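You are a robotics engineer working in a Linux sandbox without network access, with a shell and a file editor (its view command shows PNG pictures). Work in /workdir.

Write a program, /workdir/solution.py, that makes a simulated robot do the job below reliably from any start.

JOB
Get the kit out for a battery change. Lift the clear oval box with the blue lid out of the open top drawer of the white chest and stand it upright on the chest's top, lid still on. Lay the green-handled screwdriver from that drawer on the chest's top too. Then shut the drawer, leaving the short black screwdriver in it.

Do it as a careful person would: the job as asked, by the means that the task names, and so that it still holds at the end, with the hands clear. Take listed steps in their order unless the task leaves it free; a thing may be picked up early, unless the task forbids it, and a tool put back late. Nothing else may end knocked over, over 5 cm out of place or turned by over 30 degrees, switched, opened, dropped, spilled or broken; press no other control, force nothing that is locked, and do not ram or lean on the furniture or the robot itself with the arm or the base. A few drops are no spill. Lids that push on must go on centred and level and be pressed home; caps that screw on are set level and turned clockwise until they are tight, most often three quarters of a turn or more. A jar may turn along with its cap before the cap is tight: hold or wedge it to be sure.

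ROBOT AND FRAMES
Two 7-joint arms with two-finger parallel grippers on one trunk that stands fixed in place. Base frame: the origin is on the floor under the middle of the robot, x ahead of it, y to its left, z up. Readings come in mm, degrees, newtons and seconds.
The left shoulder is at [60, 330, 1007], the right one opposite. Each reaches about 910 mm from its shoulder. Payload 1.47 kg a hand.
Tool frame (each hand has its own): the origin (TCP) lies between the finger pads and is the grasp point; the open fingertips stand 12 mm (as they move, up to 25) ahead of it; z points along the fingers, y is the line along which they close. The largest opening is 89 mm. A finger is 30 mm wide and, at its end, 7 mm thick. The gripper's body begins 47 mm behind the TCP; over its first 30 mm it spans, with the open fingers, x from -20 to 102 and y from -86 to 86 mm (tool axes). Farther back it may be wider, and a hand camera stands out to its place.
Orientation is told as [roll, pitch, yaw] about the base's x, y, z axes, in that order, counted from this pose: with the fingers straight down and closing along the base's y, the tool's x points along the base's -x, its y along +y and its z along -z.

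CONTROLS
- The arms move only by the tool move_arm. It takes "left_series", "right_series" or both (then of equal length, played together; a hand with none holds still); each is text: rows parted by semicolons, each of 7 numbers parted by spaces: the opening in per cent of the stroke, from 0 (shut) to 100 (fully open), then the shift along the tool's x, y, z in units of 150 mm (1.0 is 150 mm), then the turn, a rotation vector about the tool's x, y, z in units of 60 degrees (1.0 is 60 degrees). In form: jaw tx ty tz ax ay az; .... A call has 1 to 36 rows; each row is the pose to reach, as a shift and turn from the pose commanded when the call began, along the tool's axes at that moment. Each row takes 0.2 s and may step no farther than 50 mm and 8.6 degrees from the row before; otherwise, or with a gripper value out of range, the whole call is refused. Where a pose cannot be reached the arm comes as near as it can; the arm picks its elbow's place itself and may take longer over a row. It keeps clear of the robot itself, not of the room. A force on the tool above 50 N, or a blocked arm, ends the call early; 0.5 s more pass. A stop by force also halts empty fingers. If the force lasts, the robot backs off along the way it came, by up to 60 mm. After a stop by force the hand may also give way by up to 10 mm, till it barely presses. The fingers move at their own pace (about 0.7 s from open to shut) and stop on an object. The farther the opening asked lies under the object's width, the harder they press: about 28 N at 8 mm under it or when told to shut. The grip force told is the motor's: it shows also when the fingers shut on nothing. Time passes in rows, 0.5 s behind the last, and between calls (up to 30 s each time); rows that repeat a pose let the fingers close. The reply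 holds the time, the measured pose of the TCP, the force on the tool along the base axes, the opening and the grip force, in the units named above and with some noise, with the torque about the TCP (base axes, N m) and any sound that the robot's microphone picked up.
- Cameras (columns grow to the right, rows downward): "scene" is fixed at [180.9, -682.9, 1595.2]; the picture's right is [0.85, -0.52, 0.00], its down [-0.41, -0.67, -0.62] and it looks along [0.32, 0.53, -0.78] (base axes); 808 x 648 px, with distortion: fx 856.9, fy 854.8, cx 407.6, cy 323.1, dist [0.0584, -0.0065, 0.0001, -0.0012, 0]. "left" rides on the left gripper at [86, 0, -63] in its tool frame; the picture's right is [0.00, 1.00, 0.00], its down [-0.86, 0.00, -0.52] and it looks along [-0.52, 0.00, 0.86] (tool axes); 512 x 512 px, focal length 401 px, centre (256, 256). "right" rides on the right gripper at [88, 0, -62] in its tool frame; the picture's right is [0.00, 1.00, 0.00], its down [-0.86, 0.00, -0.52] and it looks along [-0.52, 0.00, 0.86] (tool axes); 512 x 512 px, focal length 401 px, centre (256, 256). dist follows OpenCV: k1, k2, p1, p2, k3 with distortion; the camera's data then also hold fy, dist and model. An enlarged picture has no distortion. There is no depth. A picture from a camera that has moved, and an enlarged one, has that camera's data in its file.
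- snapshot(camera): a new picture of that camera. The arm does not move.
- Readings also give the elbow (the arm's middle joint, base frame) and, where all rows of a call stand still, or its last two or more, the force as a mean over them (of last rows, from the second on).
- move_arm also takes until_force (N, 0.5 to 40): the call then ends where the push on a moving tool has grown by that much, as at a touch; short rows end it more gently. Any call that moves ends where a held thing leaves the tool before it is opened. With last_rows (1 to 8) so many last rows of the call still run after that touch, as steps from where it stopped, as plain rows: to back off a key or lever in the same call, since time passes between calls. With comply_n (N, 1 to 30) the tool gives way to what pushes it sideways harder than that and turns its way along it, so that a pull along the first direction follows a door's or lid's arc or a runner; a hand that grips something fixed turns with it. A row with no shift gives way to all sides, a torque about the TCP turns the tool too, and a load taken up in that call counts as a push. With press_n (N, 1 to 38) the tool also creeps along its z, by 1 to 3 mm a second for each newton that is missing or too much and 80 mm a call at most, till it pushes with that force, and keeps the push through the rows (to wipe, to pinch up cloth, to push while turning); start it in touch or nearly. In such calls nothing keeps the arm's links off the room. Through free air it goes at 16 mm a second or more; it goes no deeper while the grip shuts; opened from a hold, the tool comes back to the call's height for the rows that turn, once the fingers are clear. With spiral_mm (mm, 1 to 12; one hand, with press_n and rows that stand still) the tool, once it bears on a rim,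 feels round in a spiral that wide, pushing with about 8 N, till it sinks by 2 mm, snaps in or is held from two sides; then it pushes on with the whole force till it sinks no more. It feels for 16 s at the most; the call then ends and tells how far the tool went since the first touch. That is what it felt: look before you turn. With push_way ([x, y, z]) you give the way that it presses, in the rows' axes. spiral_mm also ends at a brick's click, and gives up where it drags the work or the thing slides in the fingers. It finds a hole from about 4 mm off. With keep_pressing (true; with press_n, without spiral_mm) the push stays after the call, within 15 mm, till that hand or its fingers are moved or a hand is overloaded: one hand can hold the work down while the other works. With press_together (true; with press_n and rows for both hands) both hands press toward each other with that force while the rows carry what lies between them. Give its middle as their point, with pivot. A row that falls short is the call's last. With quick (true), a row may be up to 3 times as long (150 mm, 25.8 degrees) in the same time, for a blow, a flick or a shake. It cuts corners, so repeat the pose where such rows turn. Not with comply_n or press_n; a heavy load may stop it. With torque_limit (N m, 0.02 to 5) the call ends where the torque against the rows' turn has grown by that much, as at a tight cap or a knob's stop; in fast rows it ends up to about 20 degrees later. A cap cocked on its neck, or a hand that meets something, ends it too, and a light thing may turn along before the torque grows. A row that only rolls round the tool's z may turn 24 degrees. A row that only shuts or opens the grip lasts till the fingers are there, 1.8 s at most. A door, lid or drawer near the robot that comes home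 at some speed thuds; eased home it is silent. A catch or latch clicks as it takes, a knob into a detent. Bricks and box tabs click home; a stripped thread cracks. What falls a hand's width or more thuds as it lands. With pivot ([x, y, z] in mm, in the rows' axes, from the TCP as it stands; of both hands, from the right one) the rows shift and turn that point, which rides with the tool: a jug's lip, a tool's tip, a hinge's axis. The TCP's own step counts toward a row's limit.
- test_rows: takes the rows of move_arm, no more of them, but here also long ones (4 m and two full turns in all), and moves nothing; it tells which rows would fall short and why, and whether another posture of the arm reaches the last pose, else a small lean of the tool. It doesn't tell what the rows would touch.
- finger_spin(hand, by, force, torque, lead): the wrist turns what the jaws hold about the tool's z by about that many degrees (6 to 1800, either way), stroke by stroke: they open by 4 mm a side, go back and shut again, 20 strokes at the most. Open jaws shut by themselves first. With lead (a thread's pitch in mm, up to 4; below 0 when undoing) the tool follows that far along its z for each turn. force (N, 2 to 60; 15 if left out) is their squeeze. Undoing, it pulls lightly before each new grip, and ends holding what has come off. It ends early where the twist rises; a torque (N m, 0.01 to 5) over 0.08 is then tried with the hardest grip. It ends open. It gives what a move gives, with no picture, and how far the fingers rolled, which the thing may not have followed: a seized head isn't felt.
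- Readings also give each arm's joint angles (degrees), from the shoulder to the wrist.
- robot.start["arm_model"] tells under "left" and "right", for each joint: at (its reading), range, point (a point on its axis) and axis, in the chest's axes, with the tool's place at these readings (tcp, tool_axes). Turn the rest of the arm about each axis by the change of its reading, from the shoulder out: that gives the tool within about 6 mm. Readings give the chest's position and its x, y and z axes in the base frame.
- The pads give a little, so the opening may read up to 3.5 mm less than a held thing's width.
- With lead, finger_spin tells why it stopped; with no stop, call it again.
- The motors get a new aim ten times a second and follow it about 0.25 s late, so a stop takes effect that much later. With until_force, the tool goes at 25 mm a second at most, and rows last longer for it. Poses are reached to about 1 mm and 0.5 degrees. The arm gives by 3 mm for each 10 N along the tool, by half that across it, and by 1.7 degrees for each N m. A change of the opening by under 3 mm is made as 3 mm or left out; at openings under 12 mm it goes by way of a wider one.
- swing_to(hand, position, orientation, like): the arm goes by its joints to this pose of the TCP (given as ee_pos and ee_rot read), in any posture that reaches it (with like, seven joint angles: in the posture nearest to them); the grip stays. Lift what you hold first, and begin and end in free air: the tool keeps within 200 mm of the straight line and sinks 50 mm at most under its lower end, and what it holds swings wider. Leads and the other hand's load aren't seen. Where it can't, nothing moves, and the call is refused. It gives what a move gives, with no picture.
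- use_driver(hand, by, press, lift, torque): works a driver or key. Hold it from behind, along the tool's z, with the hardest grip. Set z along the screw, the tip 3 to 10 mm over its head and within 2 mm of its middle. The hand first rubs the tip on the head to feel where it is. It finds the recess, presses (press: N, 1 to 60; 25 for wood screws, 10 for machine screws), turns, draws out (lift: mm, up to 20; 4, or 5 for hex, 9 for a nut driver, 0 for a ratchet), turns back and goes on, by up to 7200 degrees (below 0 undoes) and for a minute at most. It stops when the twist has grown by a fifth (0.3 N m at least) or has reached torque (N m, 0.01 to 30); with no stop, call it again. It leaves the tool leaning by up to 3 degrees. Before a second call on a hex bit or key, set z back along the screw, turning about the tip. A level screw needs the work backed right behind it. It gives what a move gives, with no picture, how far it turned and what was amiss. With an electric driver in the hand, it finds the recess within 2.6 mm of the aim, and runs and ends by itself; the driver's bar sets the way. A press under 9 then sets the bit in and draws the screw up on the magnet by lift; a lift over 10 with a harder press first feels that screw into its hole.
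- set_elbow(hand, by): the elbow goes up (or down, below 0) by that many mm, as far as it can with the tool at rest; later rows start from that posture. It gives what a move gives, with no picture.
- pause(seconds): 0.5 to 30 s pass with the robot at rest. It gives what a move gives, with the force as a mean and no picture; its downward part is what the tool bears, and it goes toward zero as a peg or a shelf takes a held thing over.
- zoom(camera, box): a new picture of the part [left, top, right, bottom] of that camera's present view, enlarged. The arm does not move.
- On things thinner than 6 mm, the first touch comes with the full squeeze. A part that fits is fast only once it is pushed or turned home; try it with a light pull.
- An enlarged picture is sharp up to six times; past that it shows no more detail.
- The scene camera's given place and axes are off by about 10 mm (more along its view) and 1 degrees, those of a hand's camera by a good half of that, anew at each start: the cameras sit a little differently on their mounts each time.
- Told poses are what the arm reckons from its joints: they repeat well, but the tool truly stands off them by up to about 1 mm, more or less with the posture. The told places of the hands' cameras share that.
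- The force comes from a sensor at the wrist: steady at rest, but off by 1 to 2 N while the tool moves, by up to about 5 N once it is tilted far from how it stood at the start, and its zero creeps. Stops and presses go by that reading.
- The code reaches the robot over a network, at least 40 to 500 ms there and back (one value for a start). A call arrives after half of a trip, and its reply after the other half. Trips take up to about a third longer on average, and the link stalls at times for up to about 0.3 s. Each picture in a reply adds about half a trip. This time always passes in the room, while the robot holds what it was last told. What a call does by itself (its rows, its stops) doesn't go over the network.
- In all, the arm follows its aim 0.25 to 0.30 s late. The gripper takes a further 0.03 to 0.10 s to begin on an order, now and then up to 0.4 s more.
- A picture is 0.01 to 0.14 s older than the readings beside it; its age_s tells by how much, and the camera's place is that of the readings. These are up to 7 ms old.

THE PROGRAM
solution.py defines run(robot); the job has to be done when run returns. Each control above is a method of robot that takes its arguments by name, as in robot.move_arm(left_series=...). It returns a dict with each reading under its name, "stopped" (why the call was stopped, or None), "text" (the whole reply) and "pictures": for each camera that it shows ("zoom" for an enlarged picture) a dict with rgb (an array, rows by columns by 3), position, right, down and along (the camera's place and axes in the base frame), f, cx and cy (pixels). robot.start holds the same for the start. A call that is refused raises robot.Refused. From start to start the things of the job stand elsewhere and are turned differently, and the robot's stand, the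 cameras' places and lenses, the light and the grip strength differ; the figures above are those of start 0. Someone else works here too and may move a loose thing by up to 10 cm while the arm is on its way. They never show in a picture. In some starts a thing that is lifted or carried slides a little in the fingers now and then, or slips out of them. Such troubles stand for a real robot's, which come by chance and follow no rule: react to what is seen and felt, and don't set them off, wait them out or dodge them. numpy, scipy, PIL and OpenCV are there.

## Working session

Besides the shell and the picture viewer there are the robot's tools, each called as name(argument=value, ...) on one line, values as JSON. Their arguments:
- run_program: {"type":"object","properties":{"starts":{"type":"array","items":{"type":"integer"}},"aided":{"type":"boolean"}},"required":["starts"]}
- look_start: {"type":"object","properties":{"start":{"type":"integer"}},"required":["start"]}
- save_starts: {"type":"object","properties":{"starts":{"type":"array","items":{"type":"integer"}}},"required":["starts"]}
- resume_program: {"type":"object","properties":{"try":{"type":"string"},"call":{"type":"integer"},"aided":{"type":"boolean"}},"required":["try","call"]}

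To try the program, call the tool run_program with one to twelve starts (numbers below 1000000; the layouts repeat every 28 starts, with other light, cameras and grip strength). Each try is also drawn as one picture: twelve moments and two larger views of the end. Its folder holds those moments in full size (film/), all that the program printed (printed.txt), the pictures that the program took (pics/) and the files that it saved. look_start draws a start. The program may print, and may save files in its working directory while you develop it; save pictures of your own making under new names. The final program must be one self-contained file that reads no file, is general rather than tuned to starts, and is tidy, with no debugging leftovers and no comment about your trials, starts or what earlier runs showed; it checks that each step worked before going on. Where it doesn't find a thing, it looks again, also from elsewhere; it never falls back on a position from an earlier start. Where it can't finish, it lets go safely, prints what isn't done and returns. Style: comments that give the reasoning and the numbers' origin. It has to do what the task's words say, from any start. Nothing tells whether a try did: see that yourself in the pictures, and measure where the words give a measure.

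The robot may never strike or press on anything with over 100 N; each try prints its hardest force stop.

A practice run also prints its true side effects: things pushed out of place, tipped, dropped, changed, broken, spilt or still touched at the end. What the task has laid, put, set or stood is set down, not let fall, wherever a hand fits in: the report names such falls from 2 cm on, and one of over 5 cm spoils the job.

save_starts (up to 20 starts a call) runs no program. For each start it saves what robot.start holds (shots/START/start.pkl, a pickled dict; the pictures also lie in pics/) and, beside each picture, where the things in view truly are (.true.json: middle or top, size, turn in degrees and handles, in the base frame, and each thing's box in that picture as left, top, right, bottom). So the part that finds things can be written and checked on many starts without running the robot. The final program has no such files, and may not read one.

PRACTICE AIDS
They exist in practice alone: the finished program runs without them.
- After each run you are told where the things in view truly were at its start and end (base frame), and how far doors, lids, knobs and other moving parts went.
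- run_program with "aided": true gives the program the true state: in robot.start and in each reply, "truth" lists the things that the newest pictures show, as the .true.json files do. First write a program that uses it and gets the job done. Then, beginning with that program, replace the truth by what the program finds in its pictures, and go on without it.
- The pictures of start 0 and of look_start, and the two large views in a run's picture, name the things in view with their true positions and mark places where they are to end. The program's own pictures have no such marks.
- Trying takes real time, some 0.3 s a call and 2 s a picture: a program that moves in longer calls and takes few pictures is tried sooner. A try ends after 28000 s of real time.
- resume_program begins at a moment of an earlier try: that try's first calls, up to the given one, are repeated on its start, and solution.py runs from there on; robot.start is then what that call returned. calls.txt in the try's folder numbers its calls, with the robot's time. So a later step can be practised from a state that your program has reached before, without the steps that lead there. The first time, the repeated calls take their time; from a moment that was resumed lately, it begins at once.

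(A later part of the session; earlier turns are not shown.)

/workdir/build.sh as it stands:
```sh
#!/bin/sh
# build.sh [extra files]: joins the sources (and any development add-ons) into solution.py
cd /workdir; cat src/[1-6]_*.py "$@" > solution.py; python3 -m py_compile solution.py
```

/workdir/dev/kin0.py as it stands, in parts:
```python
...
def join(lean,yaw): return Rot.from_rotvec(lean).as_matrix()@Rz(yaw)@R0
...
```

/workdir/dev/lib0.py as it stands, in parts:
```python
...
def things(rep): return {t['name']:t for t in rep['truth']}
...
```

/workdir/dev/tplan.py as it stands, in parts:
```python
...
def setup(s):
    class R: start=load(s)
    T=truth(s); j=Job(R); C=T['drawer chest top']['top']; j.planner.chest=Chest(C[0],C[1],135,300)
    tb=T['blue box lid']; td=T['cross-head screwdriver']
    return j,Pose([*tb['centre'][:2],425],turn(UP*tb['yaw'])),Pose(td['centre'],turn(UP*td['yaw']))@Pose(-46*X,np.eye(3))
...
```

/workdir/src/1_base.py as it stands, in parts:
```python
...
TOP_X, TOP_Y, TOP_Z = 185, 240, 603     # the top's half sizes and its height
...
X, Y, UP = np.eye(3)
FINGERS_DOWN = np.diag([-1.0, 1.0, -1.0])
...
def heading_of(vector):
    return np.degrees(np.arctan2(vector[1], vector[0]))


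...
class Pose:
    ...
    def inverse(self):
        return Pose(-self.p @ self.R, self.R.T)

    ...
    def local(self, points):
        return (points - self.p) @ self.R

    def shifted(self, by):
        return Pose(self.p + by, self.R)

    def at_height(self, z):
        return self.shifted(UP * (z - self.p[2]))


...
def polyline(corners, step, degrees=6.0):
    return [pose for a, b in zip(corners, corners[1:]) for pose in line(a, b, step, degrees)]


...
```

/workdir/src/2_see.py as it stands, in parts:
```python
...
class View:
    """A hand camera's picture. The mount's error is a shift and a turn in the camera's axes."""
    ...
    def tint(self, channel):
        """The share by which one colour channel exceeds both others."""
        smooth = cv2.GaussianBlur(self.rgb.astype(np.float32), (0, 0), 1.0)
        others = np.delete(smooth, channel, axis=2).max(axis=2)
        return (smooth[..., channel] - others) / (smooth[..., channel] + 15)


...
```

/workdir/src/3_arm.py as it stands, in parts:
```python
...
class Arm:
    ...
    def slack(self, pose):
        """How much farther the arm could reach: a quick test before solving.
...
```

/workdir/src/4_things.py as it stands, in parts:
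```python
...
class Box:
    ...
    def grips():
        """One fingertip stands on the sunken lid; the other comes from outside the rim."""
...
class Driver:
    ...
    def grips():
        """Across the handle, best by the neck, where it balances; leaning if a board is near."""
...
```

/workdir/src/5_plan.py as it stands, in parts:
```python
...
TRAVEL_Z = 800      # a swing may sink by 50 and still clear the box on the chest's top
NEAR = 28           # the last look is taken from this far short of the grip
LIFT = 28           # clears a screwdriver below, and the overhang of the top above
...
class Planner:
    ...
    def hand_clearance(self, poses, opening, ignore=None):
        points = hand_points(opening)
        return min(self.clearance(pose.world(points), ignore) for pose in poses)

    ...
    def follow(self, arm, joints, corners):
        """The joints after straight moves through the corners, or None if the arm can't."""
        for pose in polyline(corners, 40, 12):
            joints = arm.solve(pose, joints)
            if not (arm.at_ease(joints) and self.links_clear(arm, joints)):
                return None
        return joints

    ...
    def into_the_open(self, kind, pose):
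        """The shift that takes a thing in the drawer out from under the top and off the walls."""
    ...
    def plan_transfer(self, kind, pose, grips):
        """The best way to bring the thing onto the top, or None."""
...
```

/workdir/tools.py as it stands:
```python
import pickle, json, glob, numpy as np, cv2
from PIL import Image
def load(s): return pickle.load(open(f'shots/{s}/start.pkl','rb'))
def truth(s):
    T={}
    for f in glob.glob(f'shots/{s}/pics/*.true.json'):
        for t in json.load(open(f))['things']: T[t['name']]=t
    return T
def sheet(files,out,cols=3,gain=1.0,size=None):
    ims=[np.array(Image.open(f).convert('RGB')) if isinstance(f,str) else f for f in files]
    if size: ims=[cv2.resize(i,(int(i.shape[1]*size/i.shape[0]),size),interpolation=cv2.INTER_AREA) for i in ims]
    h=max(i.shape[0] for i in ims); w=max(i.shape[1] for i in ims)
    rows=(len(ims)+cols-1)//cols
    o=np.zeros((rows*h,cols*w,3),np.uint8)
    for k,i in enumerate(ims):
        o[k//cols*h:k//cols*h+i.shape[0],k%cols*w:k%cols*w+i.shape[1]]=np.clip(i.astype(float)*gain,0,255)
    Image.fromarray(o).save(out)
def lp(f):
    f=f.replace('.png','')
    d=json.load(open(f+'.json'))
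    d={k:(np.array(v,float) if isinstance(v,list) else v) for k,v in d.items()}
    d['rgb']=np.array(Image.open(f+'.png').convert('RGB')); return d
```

View /workdir/pics/a.png

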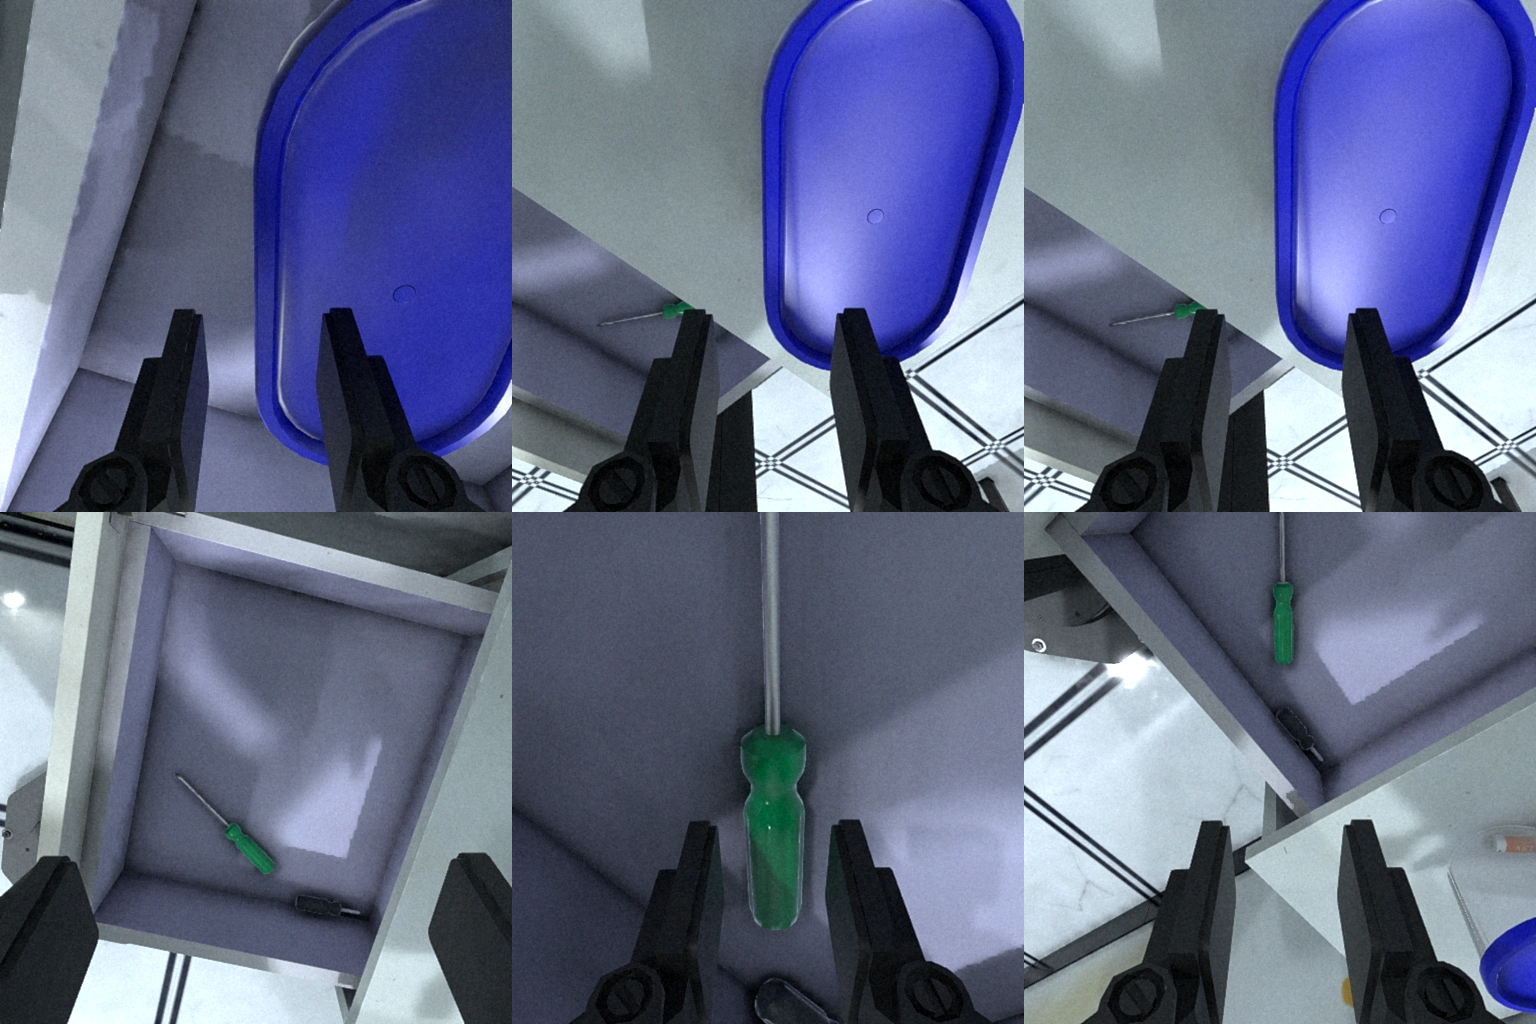

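```bash
cd /workdir && cat > /tmp/t.py <<'E'
import sys; sys.path.insert(0,'.')
from tools import *
exec(''.join(open(f).read() for f in sorted(glob.glob('src/[1-6]_*.py'))))
v=View('left',lp('runs/006_start0/pics/053_left.png'))
t=v.tint(1)
np.set_printoptions(precision=2,suppress=True,linewidth=220)
print(t[200:430:15,215:310:6])
print(v.rgb[370,235:295:6])
v=View('left',lp('runs/006_start0/pics/041_left.png'))
print(v.tint(2)[200:380:15,240:460:12])
E
python3 /tmp/t.py; cat runs/006_start0/calls.txt | head -30; ls -la runs/006_start0 runs/006_start1
```

```text
[[-0.15 -0.14 -0.13 -0.15 -0.13 -0.09 -0.09 -0.07 -0.04 -0.17 -0.14 -0.12 -0.14 -0.14 -0.15 -0.15]
 [-0.15 -0.14 -0.13 -0.12 -0.14 -0.01  0.02 -0.05 -0.01 -0.01  0.02 -0.07 -0.13 -0.16 -0.12 -0.14]
 [-0.14 -0.13 -0.12  0.06  0.15  0.19  0.23  0.23  0.22  0.21  0.19  0.2   0.18  0.01 -0.13 -0.14]
 [-0.11 -0.12 -0.12  0.04  0.18  0.21  0.27  0.25  0.26  0.3   0.29  0.24  0.17 -0.06 -0.12 -0.1 ]
 [-0.12 -0.14 -0.1  -0.05  0.17  0.28  0.33  0.26  0.26  0.33  0.31  0.24  0.08 -0.11 -0.1  -0.12]
 [-0.14 -0.09 -0.12 -0.09 -0.05  0.17  0.23  0.18  0.18  0.22  0.19  0.03 -0.12 -0.09 -0.14 -0.13]
 [-0.1  -0.11 -0.08 -0.06  0.19  0.25  0.28  0.26  0.28  0.31  0.26  0.18  0.01 -0.08 -0.14 -0.14]
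 [-0.14 -0.14 -0.15  0.05  0.23  0.29  0.35  0.32  0.29  0.34  0.33  0.24  0.04 -0.07 -0.13 -0.13]
 [-0.16 -0.16 -0.14 -0.09  0.15  0.24  0.23  0.23  0.25  0.25  0.26  0.25  0.02 -0.11 -0.12 -0.12]
 [-0.16 -0.16 -0.16 -0.13  0.01  0.16  0.21  0.22  0.22  0.22  0.23  0.23  0.02 -0.11 -0.14 -0.14]
 [-0.15 -0.15 -0.13 -0.14 -0.01  0.13  0.14  0.2   0.21  0.22  0.23  0.23 -0.   -0.14 -0.15 -0.13]
 [-0.12 -0.15 -0.13 -0.16 -0.07  0.13  0.15  0.13  0.16  0.21  0.24  0.22 -0.02 -0.13 -0.14 -0.14]
 [-0.14 -0.14 -0.14 -0.15 -0.09  0.08  0.14  0.12  0.14  0.16  0.19  0.17 -0.01 -0.17 -0.16 -0.16]
 [-0.14 -0.12 -0.14 -0.12 -0.09  0.08  0.15  0.13  0.14  0.19  0.21  0.15 -0.04 -0.18 -0.16 -0.17]
 [-0.16 -0.15 -0.16 -0.17 -0.16 -0.06  0.12  0.14  0.16  0.17  0.19 -0.05 -0.18 -0.17 -0.17 -0.16]
 [-0.17 -0.16 -0.17 -0.16 -0.16 -0.17 -0.19 -0.2  -0.16 -0.17 -0.19 -0.2  -0.18 -0.17 -0.2  -0.18]]
[[30 34 41]
 [24 36 35]
 [18 36 29]
 [20 37 29]
 [24 41 35]
 [19 40 31]
 [20 48 36]
 [14 52 37]
 [24 53 44]
 [48 61 64]]
[[0.02 0.59 0.68 0.44 0.41 0.39 0.37 0.37 0.38 0.39 0.41 0.44 0.47 0.5  0.54 0.57 0.6  0.64 0.63]
 [0.02 0.58 0.63 0.39 0.39 0.37 0.36 0.35 0.36 0.38 0.42 0.44 0.47 0.52 0.55 0.58 0.6  0.64 0.7 ]
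 [0.04 0.56 0.63 0.36 0.36 0.34 0.32 0.33 0.35 0.37 0.41 0.46 0.48 0.52 0.56 0.59 0.62 0.61 0.69]
 [0.05 0.53 0.61 0.31 0.34 0.32 0.32 0.32 0.34 0.38 0.42 0.47 0.5  0.55 0.56 0.6  0.62 0.62 0.64]
 [0.04 0.48 0.62 0.28 0.33 0.3  0.3  0.31 0.35 0.38 0.43 0.48 0.53 0.54 0.58 0.61 0.62 0.7  0.33]
 [0.03 0.46 0.63 0.25 0.31 0.29 0.28 0.3  0.34 0.37 0.43 0.49 0.53 0.56 0.59 0.62 0.62 0.68 0.29]
 [0.04 0.41 0.63 0.28 0.32 0.28 0.28 0.31 0.35 0.39 0.45 0.5  0.56 0.58 0.6  0.62 0.61 0.43 0.07]
 [0.04 0.19 0.65 0.39 0.37 0.31 0.3  0.32 0.35 0.4  0.47 0.51 0.57 0.59 0.61 0.6  0.67 0.21 0.03]
 [0.04 0.04 0.64 0.49 0.51 0.36 0.33 0.28 0.14 0.24 0.48 0.54 0.58 0.6  0.63 0.71 0.23 0.05 0.03]
 [0.03 0.03 0.55 0.7  0.49 0.54 0.42 0.17 0.2  0.2  0.35 0.58 0.62 0.63 0.66 0.29 0.05 0.03 0.1 ]
 [0.18 0.03 0.02 0.52 0.65 0.67 0.53 0.1  0.16 0.18 0.15 0.65 0.65 0.66 0.31 0.03 0.06 0.04 0.04]
 [0.17 0.06 0.05 0.02 0.02 0.35 0.63 0.09 0.03 0.16 0.17 0.15 0.25 0.04 0.06 0.05 0.04 0.05 0.05]]
1 1.1 s move_arm
2 7.4 s swing_to
3 8.4 s move_arm
4 14.7 s swing_to
5 14.7 s snapshot
6 14.8 s snapshot
7 19.3 s swing_to
8 19.3 s snapshot
9 25.0 s swing_to
10 25.1 s snapshot
11 30.9 s swing_to
12 32.7 s swing_to
13 32.8 s snapshot
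14 37.9 s swing_to
15 37.9 s snapshot
16 39.1 s snapshot
17 42.4 s swing_to
18 45.2 s move_arm
19 51.8 s move_arm
20 51.9 s snapshot
21 53.2 s move_arm
22 58.2 s move_arm
23 59.6 s move_arm
24 63.3 s move_arm
25 70.3 s move_arm
26 75.5 s move_arm
27 76.9 s move_arm
28 78.6 s move_arm
29 80.2 s move_arm
30 80.2 s snapshot
runs/006_start0:
total 1020
drwxr-xr-x  4 agent agent   4096 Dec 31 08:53 .
drwxr-xr-x 10 agent agent   4096 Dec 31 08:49 ..
-rw-r--r--  1 agent agent   1932 Jan  1  1970 calls.txt
drwxr-xr-x  2 agent agent   4096 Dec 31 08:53 film
-rw-r--r--  1 agent agent 889194 Jan  1  1970 film.png
-rw-r--r--  1 agent agent  15965 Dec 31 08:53 log.txt
drwxr-xr-x  2 agent agent   4096 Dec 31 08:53 pics
-rw-r--r--  1 agent agent   1358 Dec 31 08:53 printed.txt
-rw-r--r--  1 agent agent  55685 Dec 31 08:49 solution.py
-rw-r--r--  1 agent agent  50343 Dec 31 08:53 views.pkl

runs/006_start1:
total 964
drwxr-xr-x  4 agent agent   4096 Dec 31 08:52 .
drwxr-xr-x 10 agent agent   4096 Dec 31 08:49 ..
-rw-r--r--  1 agent agent   1415 Jan  1  1970 calls.txt
drwxr-xr-x  2 agent agent   4096 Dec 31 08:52 film
-rw-r--r--  1 agent agent 861833 Jan  1  1970 film.png
-rw-r--r--  1 agent agent  12418 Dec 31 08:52 log.txt
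drwxr-xr-x  2 agent agent   4096 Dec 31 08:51 pics
-rw-r--r--  1 agent agent   2574 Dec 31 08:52 printed.txt
-rw-r--r--  1 agent agent  55685 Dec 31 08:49 solution.py
-rw-r--r--  1 agent agent  20570 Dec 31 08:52 views.pkl
```

```bash
cd /workdir && nproc && cat > /tmp/d.py <<'E'
import sys,time; sys.path.insert(0,'.'); sys.path.insert(0,'dev')
from tplan import *
from collections import Counter
for s in map(int,sys.argv[1:]):
    j,b,d=setup(s); pl=j.planner; ch=pl.chest
    print(s, ch.numbers, 'box',ch.frame.local(b.p),heading_of(ch.frame.R.T@b.R[:,0]),'drv',ch.frame.local(d.p),heading_of(ch.frame.R.T@d.R[:,0]))
    pl.things[Box]=b; r=pl.plan_transfer(Box,b,list(Box.grips())); e=r.way_out[-1].shifted(-12*UP)@r.grip.setting.inverse(); pl.things[Box]=e
    print('  box',r.arm.name,ch.frame.local(e.p),heading_of(ch.frame.R.T@e.R[:,0]))
    kind,pose=Driver,d
    places=pl.places(kind,pose); print('  places',len(places))
    for arm in j.arms:
        c=Counter()
        for grip in kind.grips():
            taking=pose@grip.taking
            if arm.slack(taking)<0: c['slack']+=1; continue
            aside = pl.into_the_open(kind, pose)
            near = taking.shifted(-NEAR * taking.R[:, 2])
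            lifted = taking.shifted(LIFT * UP)
            carry_z = TOP_Z + kind.rest + kind.headroom + grip.taking.p[2]
            way_in = [near.shifted(aside).at_height(TRAVEL_Z), near.shifted(aside + 10 * UP), near]
            way_out = [lifted, lifted.shifted(aside), lifted.shifted(aside).at_height(carry_z)]
            room = pl.hand_clearance([taking.shifted(15 * UP)], kind.opening, kind)
            if room<4: c['room']+=1; continue
            path = [*way_in, taking.shifted(5 * UP), *way_out]
            if pl.hand_clearance([taking.shifted(5 * UP)], kind.opening, kind)<4: c['room5']+=1; continue
            if pl.hand_clearance(polyline(path, 12), kind.opening, kind) < 4: c['path']+=1; continue
            entry = pl.entry(arm, way_in[0])
            if entry is None: c['entry']+=1; continue
            joints=pl.follow(arm, entry, [*way_in, taking, *way_out])
            if joints is None: c['follow']+=1; continue
            c['ok']+=1
            if c['ok']<3: print('     ',arm.name,grip.cost,grip.taking.p,grip.taking.R[:,2],joints,sum(arm.slack(p@grip.setting)>0 for _,_,p in places))
        print('  ',arm.name,dict(c))
E
python3 /tmp/d.py 2 3 6 15 0 5 8 13
```

```text
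2
2 [ 765. -140.  135.  300.] box [ 270.1 -104.7  425. ] -21.99999999999999 drv [299.  127.8 434. ] -96.00000000000001
  box left [ 60.  56. 603.] -90.00000000000001
  places 114
      left 12.0 [11.2  0.  18.5] [-0.2  0.  -1. ] [  25.    45.4    4.4  102.9   13.2   37.2 -123.7] 0
      left 24.5 [11.2  1.8 20.3] [-0.2 -0.1 -1. ] [  22.9   43.3    6.4  108.1   17.3   30.2 -129.1] 0
   left {'room5': 28, 'room': 159, 'ok': 180, 'path': 7, 'follow': 12, 'slack': 6}
      right 124.5 [11.2 -6.2 23.2] [-0.2  0.3 -0.9] [ 30.7  58.    3.7  76.6  11.8  59.7 165.3] 0
      right 0.0 [10.   0.  15.7] [ 0.  0. -1.] [38.6 49.5 -0.  95.9  0.1 34.5 -0.5] 0
   right {'room5': 28, 'room': 159, 'entry': 61, 'ok': 47, 'path': 7, 'slack': 62, 'follow': 28}
3 [ 800. -176.  135.  300.] box [ 322.4 -108.9  425. ] -171.0 drv [310.5  31.4 434. ] -22.999999999999993
  box left [105.  84. 603.] 90.0
  places 268
      left 12.0 [11.2  0.  18.5] [-0.2  0.  -1. ] [ 26.8  48.9   4.5 100.4  11.   21.8 -48.5] 0
      left 24.5 [11.2  1.8 20.3] [-0.2 -0.1 -1. ] [ 29.5  47.6   2.4 104.    5.4  16.  -42.6] 0
   left {'path': 87, 'slack': 126, 'ok': 99, 'follow': 35, 'room': 43, 'room5': 2}
      right 12.0 [11.2  0.  18.5] [-0.2  0.  -1. ] [ 39.4  55.6  -4.2  83.3 -11.6  44.9 113.4] 12
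      right 24.5 [11.2  1.8 20.3] [-0.2 -0.1 -1. ] [ 40.2  52.5  -5.   90.2 -15.   36.7 117.8] 12
   right {'path': 136, 'slack': 158, 'ok': 77, 'room': 18, 'follow': 2, 'room5': 1}
6 [ 800. -176.  135.  300.] box [336.6 -99.  425. ] -6.000000000000009 drv [351.9  34.  434. ] 56.000000000000014
  box left [105.  84. 603.] -90.00000000000001
  places 290
      left 0.0 [10.   0.  15.7] [ 0.  0. -1.] [28.2 52.4  0.1 90.1 -0.1 37.5 39.3] 0
      left 12.5 [10.   1.5 17.5] [ 0.  -0.1 -1. ] [30.4 54.2 -1.2 85.5 -4.  43.7 43.7] 0
   left {'ok': 156, 'follow': 60, 'path': 30, 'room5': 8, 'entry': 10, 'slack': 74, 'room': 54}
      right 0.0 [10.   0.  15.7] [ 0.  0. -1.] [34.6 60.1  0.1 75.  -0.1 44.9 23.7] 7
      right 12.5 [10.   1.5 17.5] [ 0.  -0.1 -1. ] [32.  58.6  1.9 78.3  4.6 41.4 18.6] 7
   right {'ok': 97, 'follow': 51, 'slack': 148, 'path': 27, 'room5': 8, 'room': 54, 'entry': 7}
15 [ 800. -176.  135.  300.] box [ 322.4 -110.3  425. ] 150.0 drv [396.   95.5 434. ] -180.0
  box left [105.  84. 603.] 90.0
  places 289
      left 74.0 [12.7  4.1 23.4] [-0.4 -0.2 -0.9] [ 33.6  57.6   0.8  76.8   4.1  71.2 164.8] 0
      left 0.0 [10.   0.  15.7] [ 0.  0. -1.] [ 36.4  41.8   0.  111.4  -0.   26.8  -8.6] 0
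   left {'room': 231, 'entry': 16, 'ok': 56, 'follow': 16, 'path': 15, 'slack': 44, 'room5': 14}
      right 24.0 [12.7  0.  20. ] [-0.4  0.  -0.9] [  23.3   47.6    9.   100.3   25.2   41.8 -125.4] 11
      right 36.5 [12.7  1.9 21.9] [-0.4 -0.1 -0.9] [  24.9   49.8    7.3   94.7   21.9   48.9 -120.1] 11
   right {'room': 231, 'ok': 110, 'path': 26, 'follow': 9, 'room5': 14, 'slack': 2}
0 [ 694. -140.  135.  300.] box [252.4 -81.3 425. ] 24.999999999999996 drv [299.6 114.8 434. ] -35.0
  box left [ 30.  28. 603.] 45.0
  places 76
      left 0.0 [10.   0.  15.7] [ 0.  0. -1.] [ 38.4  37.4   0.1 120.4  -0.2  22.1 -41.4] 5
      left 12.0 [11.2  0.  18.5] [-0.2  0.  -1. ] [ 29.1  36.    9.  127.4  20.3   8.9 -63.9] 1
   left {'ok': 134, 'room': 160, 'path': 53, 'follow': 24, 'slack': 14, 'room5': 6, 'entry': 1}
      right 0.0 [10.   0.  15.7] [ 0.  0. -1.] [ 42.   40.6   0.1 113.9  -0.1  25.5 122.2] 10
      right 12.0 [11.2  0.  18.5] [-0.2  0.  -1. ] [ 48.5  43.3  -3.7 106.3 -11.8  38.  135.5] 5
   right {'ok': 131, 'room': 172, 'path': 54, 'follow': 26, 'room5': 7, 'entry': 2}
5 [ 729. -105.  135.  300.] box [ 321.7 -106.8  425. ] -171.0 drv [235.2  -4.7 434. ] 13.000000000000005
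  box left [ 30.  -0. 603.] 135.0
  places 45
      left 86.0 [14.8 -4.2 23.7] [-0.6  0.1 -0.8] [-30.7  70.3  60.6 130.9  39.7 -39.7 -79.7] 9
      left 148.5 [14.8 -6.7 25.1] [-0.6  0.2 -0.8] [   2.2   40.8   21.4  117.8  135.8   11.8 -146.4] 9
   left {'path': 44, 'room': 128, 'slack': 122, 'follow': 26, 'ok': 56, 'entry': 16}
      right 36.0 [14.8  0.  20.4] [-0.6  0.  -0.8] [ 63.5  58.6 -15.4  85.2 -35.9  41.4 115.7] 20
      right 48.5 [14.8  1.9 22.2] [-0.6 -0.1 -0.8] [ 64.8  56.4 -17.5  90.5 -39.5  34.7 122.3] 20
   right {'path': 18, 'slack': 238, 'room': 81, 'ok': 54, 'entry': 1}
8 [ 765. -140.  135.  300.] box [ 321.7 -122.3  425. ] -171.0 drv [317.1  79.4 434. ] -48.00000000000001
  box left [ 60.  56. 603.] 90.0
  places 100
      left 0.0 [10.   0.  15.7] [ 0.  0. -1.] [ 33.   43.8   0.1 107.4  -0.1  28.8 -59.9] 0
      left 12.5 [10.   1.5 17.5] [ 0.  -0.1 -1. ] [ 35.   42.1  -1.5 112.1  -4.2  21.6 -55.2] 0
   left {'ok': 216, 'path': 66, 'room': 61, 'follow': 16, 'slack': 22, 'room5': 11}
      right 0.0 [10.   0.  15.7] [ 0.  0. -1.] [ 37.9  48.5   0.1  97.8  -0.1  33.7 131.1] 0
      right 12.5 [10.   1.5 17.5] [ 0.  -0.1 -1. ] [ 40.3  46.7  -1.6 102.4  -4.7  27.3 136.3] 0
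   right {'ok': 147, 'path': 69, 'room': 72, 'follow': 16, 'slack': 80, 'room5': 8}
13 [ 729. -176.  135.  300.] box [338.  -96.2 425. ] 60.00000000000002 drv [250.7 134.4 434. ] -7.999999999999988
  box right [ 30. -28. 603.] 59.99999999999999
  places 48
      left 136.5 [12.7 -6.6 24.8] [-0.4  0.2 -0.9] [ 15.2  43.6  25.9 118.3  54.2   5.  -71.5] 0
      left 148.5 [14.8 -6.7 25.1] [-0.6  0.2 -0.8] [   8.1   47.3   32.5  111.7  119.4    4.6 -141.1] 5
   left {'room': 237, 'path': 7, 'slack': 128, 'ok': 20}
      right 136.5 [12.7 -6.6 24.8] [-0.4  0.2 -0.9] [ 49.8  48.1  -6.6  97.2 -20.9  54.6 109.6] 45
      right 148.5 [14.8 -6.7 25.1] [-0.6  0.2 -0.8] [ 57.   51.7 -10.2  94.3 -28.2  59.8 117.2] 37
   right {'room': 365, 'path': 7, 'ok': 20}
```

```bash
cd /workdir && cat > dev/e5.py <<'E'


def run(robot):
    r = dict(robot.start)
    def rd(r):
        R = Rotation.from_euler("xyz", r["left_ee_rot"], degrees=True).as_matrix() @ FINGERS_DOWN
        return R
    inward = np.array([0.7071, -0.7071, 0])
    R = rd(r); v = R.T @ inward / 150
    def mv(d, n):
        return robot.move_arm(left_series='; '.join('0 %f %f %f 0 0 0' % tuple(v * d * (k + 1) / n) for k in range(n)))
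    for d, n in [(16, 8)] + [(2, 4)] * 13:
        r = mv(d, n); s = robot.snapshot(camera='left')
        print(r['t'], np.array(r['left_ee_pos']) @ inward, np.array(r['left_wrist_force']) @ inward, r.get('heard'), s.get('heard'), [(t['centre'], t.get('joint')) if 0 else {k: v for k, v in t.items() if k not in ('box', 'size','name')} for t in s['truth'] if t['name'] == 'top drawer'])
E
./build.sh dev/e5.py
```

```text
(no output)
```

resume_program(try="006_start1", call=58, aided=true)

```text
start 1: the program ran to its end; ended at 212 s after 28 calls; force stops 0; side effects: none; picture: runs/007_start1/film.png
truly, at the start (base frame, mm): oval box middle [547.0, 109.0, 474.0], turned -117.0 degrees; drawer chest top top [729.0, -176.0, 603.0], turned -135.0 degrees; cross-head screwdriver middle [435.0, -2.0, 434.0], turned 137.0 degrees; top drawer middle [486.0, 68.0, 464.0], slid to 300.0 (shut 0.0, open 300.0); drawer lock middle [536.0, 287.0, 561.0], turned to -0.0 degrees (shut 0.0, open 90.0); blue box lid middle [547.0, 109.0, 521.0], turned -117.0 degrees; zinc-carbon battery middle [542.0, 72.0, 435.0], turned -109.0 degrees
truly, at the end (base frame, mm): oval box middle [732.0, -92.0, 652.0], turned -134.0 degrees; drawer chest top top [729.0, -176.0, 603.0], turned -135.0 degrees; cross-head screwdriver middle [626.0, -270.0, 612.0], turned 135.0 degrees; top drawer middle [698.0, -144.0, 464.0], slid to 0.0 (shut 0.0, open 300.0); zinc-carbon battery middle [689.0, -106.0, 613.0], turned -126.0 degrees; zinc-carbon battery middle [732.0, -50.0, 613.0], turned -134.0 degrees; zinc-carbon battery middle [743.0, -62.0, 613.0], turned -136.0 degrees; blue box lid middle [732.0, -92.0, 699.0], turned -134.0 degrees; middle drawer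 middle [700.0, -145.0, 287.0], slid to 0.0 (shut 0.0, open 300.0)
truly, parts that move: top drawer slides from 0 (shut) to 300 (open) mm: 300 at the start, 0 to 300 on the way, 0 at the end; drawer lock turns from 0 (shut) to 90 (open) degrees: -0 at the start, -0 to -0 on the way, -0 at the end; locking bar slides from 0 (shut) to 4 (open) mm: -0 at the start, -0 to -0 on the way, -0 at the end; middle drawer slides from 0 (shut) to 300 (open) mm: 0 at the start, 0 to 0 on the way, 0 at the end; bottom drawer slides from 0 (shut) to 300 (open) mm: 0 at the start, 0 to 0 on the way, 0 at the end
 [-0.71, 0.71, 0.0], 'now': 35.7, 'shut_open': [0.0, 300.0]}]
189.8 398.38014 -3.1819499999999996 None None [{'centre': [675.0, -120.0, 464.0], 'handles': [[549.0, 2.0, 492.0]], 'moves': 'slides', 'axis': [-0.71, 0.71, 0.0], 'now': 33.0, 'shut_open': [0.0, 300.0]}]
191.9 400.14788999999996 -2.8284 None None [{'centre': [676.0, -122.0, 464.0], 'handles': [[550.0, 1.0, 492.0]], 'moves': 'slides', 'axis': [-0.71, 0.71, 0.0], 'now': 31.2, 'shut_open': [0.0, 300.0]}]
193.9 402.26919 -2.89911 None None [{'centre': [678.0, -123.0, 464.0], 'handles': [[552.0, -1.0, 492.0]], 'moves': 'slides', 'axis': [-0.71, 0.71, 0.0], 'now': 29.4, 'shut_open': [0.0, 300.0]}]
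195.9 404.24906999999996 -2.89911 None None [{'centre': [679.0, -125.0, 464.0], 'handles': [[553.0, -2.0, 492.0]], 'moves': 'slides', 'axis': [-0.71, 0.71, 0.0], 'now': 27.1, 'shut_open': [0.0, 300.0]}]
197.9 405.80469 -3.11124 None None [{'centre': [680.0, -126.0, 464.0], 'handles': [[554.0, -3.0, 492.0]], 'moves': 'slides', 'axis': [-0.71, 0.71, 0.0], 'now': 25.6, 'shut_open': [0.0, 300.0]}]
199.9 408.8452199999999 -3.3233699999999993 None None [{'centre': [682.0, -128.0, 464.0], 'handles': [[556.0, -5.0, 492.0]], 'moves': 'slides', 'axis': [-0.71, 0.71, 0.0], 'now': 22.8, 'shut_open': [0.0, 300.0]}]
201.9 410.118 -3.9597599999999997 None None [{'centre': [683.0, -129.0, 464.0], 'handles': [[557.0, -6.0, 492.0]], 'moves': 'slides', 'axis': [-0.71, 0.71, 0.0], 'now': 21.4, 'shut_open': [0.0, 300.0]}]
203.9 412.38072 -3.3233699999999997 None None [{'centre': [685.0, -130.0, 464.0], 'handles': [[559.0, -8.0, 492.0]], 'moves': 'slides', 'axis': [-0.71, 0.71, 0.0], 'now': 18.9, 'shut_open': [0.0, 300.0]}]
205.9 415.9869299999999 -0.77781 None None [{'centre': [687.0, -133.0, 464.0], 'handles': [[561.0, -11.0, 492.0]], 'moves': 'slides', 'axis': [-0.71, 0.71, 0.0], 'now': 15.4, 'shut_open': [0.0, 300.0]}]
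207.9 418.10823 -0.14142 None None [{'centre': [689.0, -135.0, 464.0], 'handles': [[563.0, -12.0, 492.0]], 'moves': 'slides', 'axis': [-0.71, 0.71, 0.0], 'now': 12.9, 'shut_open': [0.0, 300.0]}]
209.9 420.58308 -7.850387007124481e-18 None None [{'centre': [698.0, -144.0, 464.0], 'handles': [[572.0, -22.0, 492.0]], 'moves': 'slides', 'axis': [-0.71, 0.71, 0.0], 'now': 0.0, 'shut_open': [0.0, 300.0]}]
211.9 421.50230999999997 -0.49496999999999997 None None [{'centre': [698.0, -144.0, 464.0], 'handles': [[572.0, -22.0, 492.0]], 'moves': 'slides', 'axis': [-0.71, 0.71, 0.0], 'now': 0.0, 'shut_open': [0.0, 300.0]}]
```

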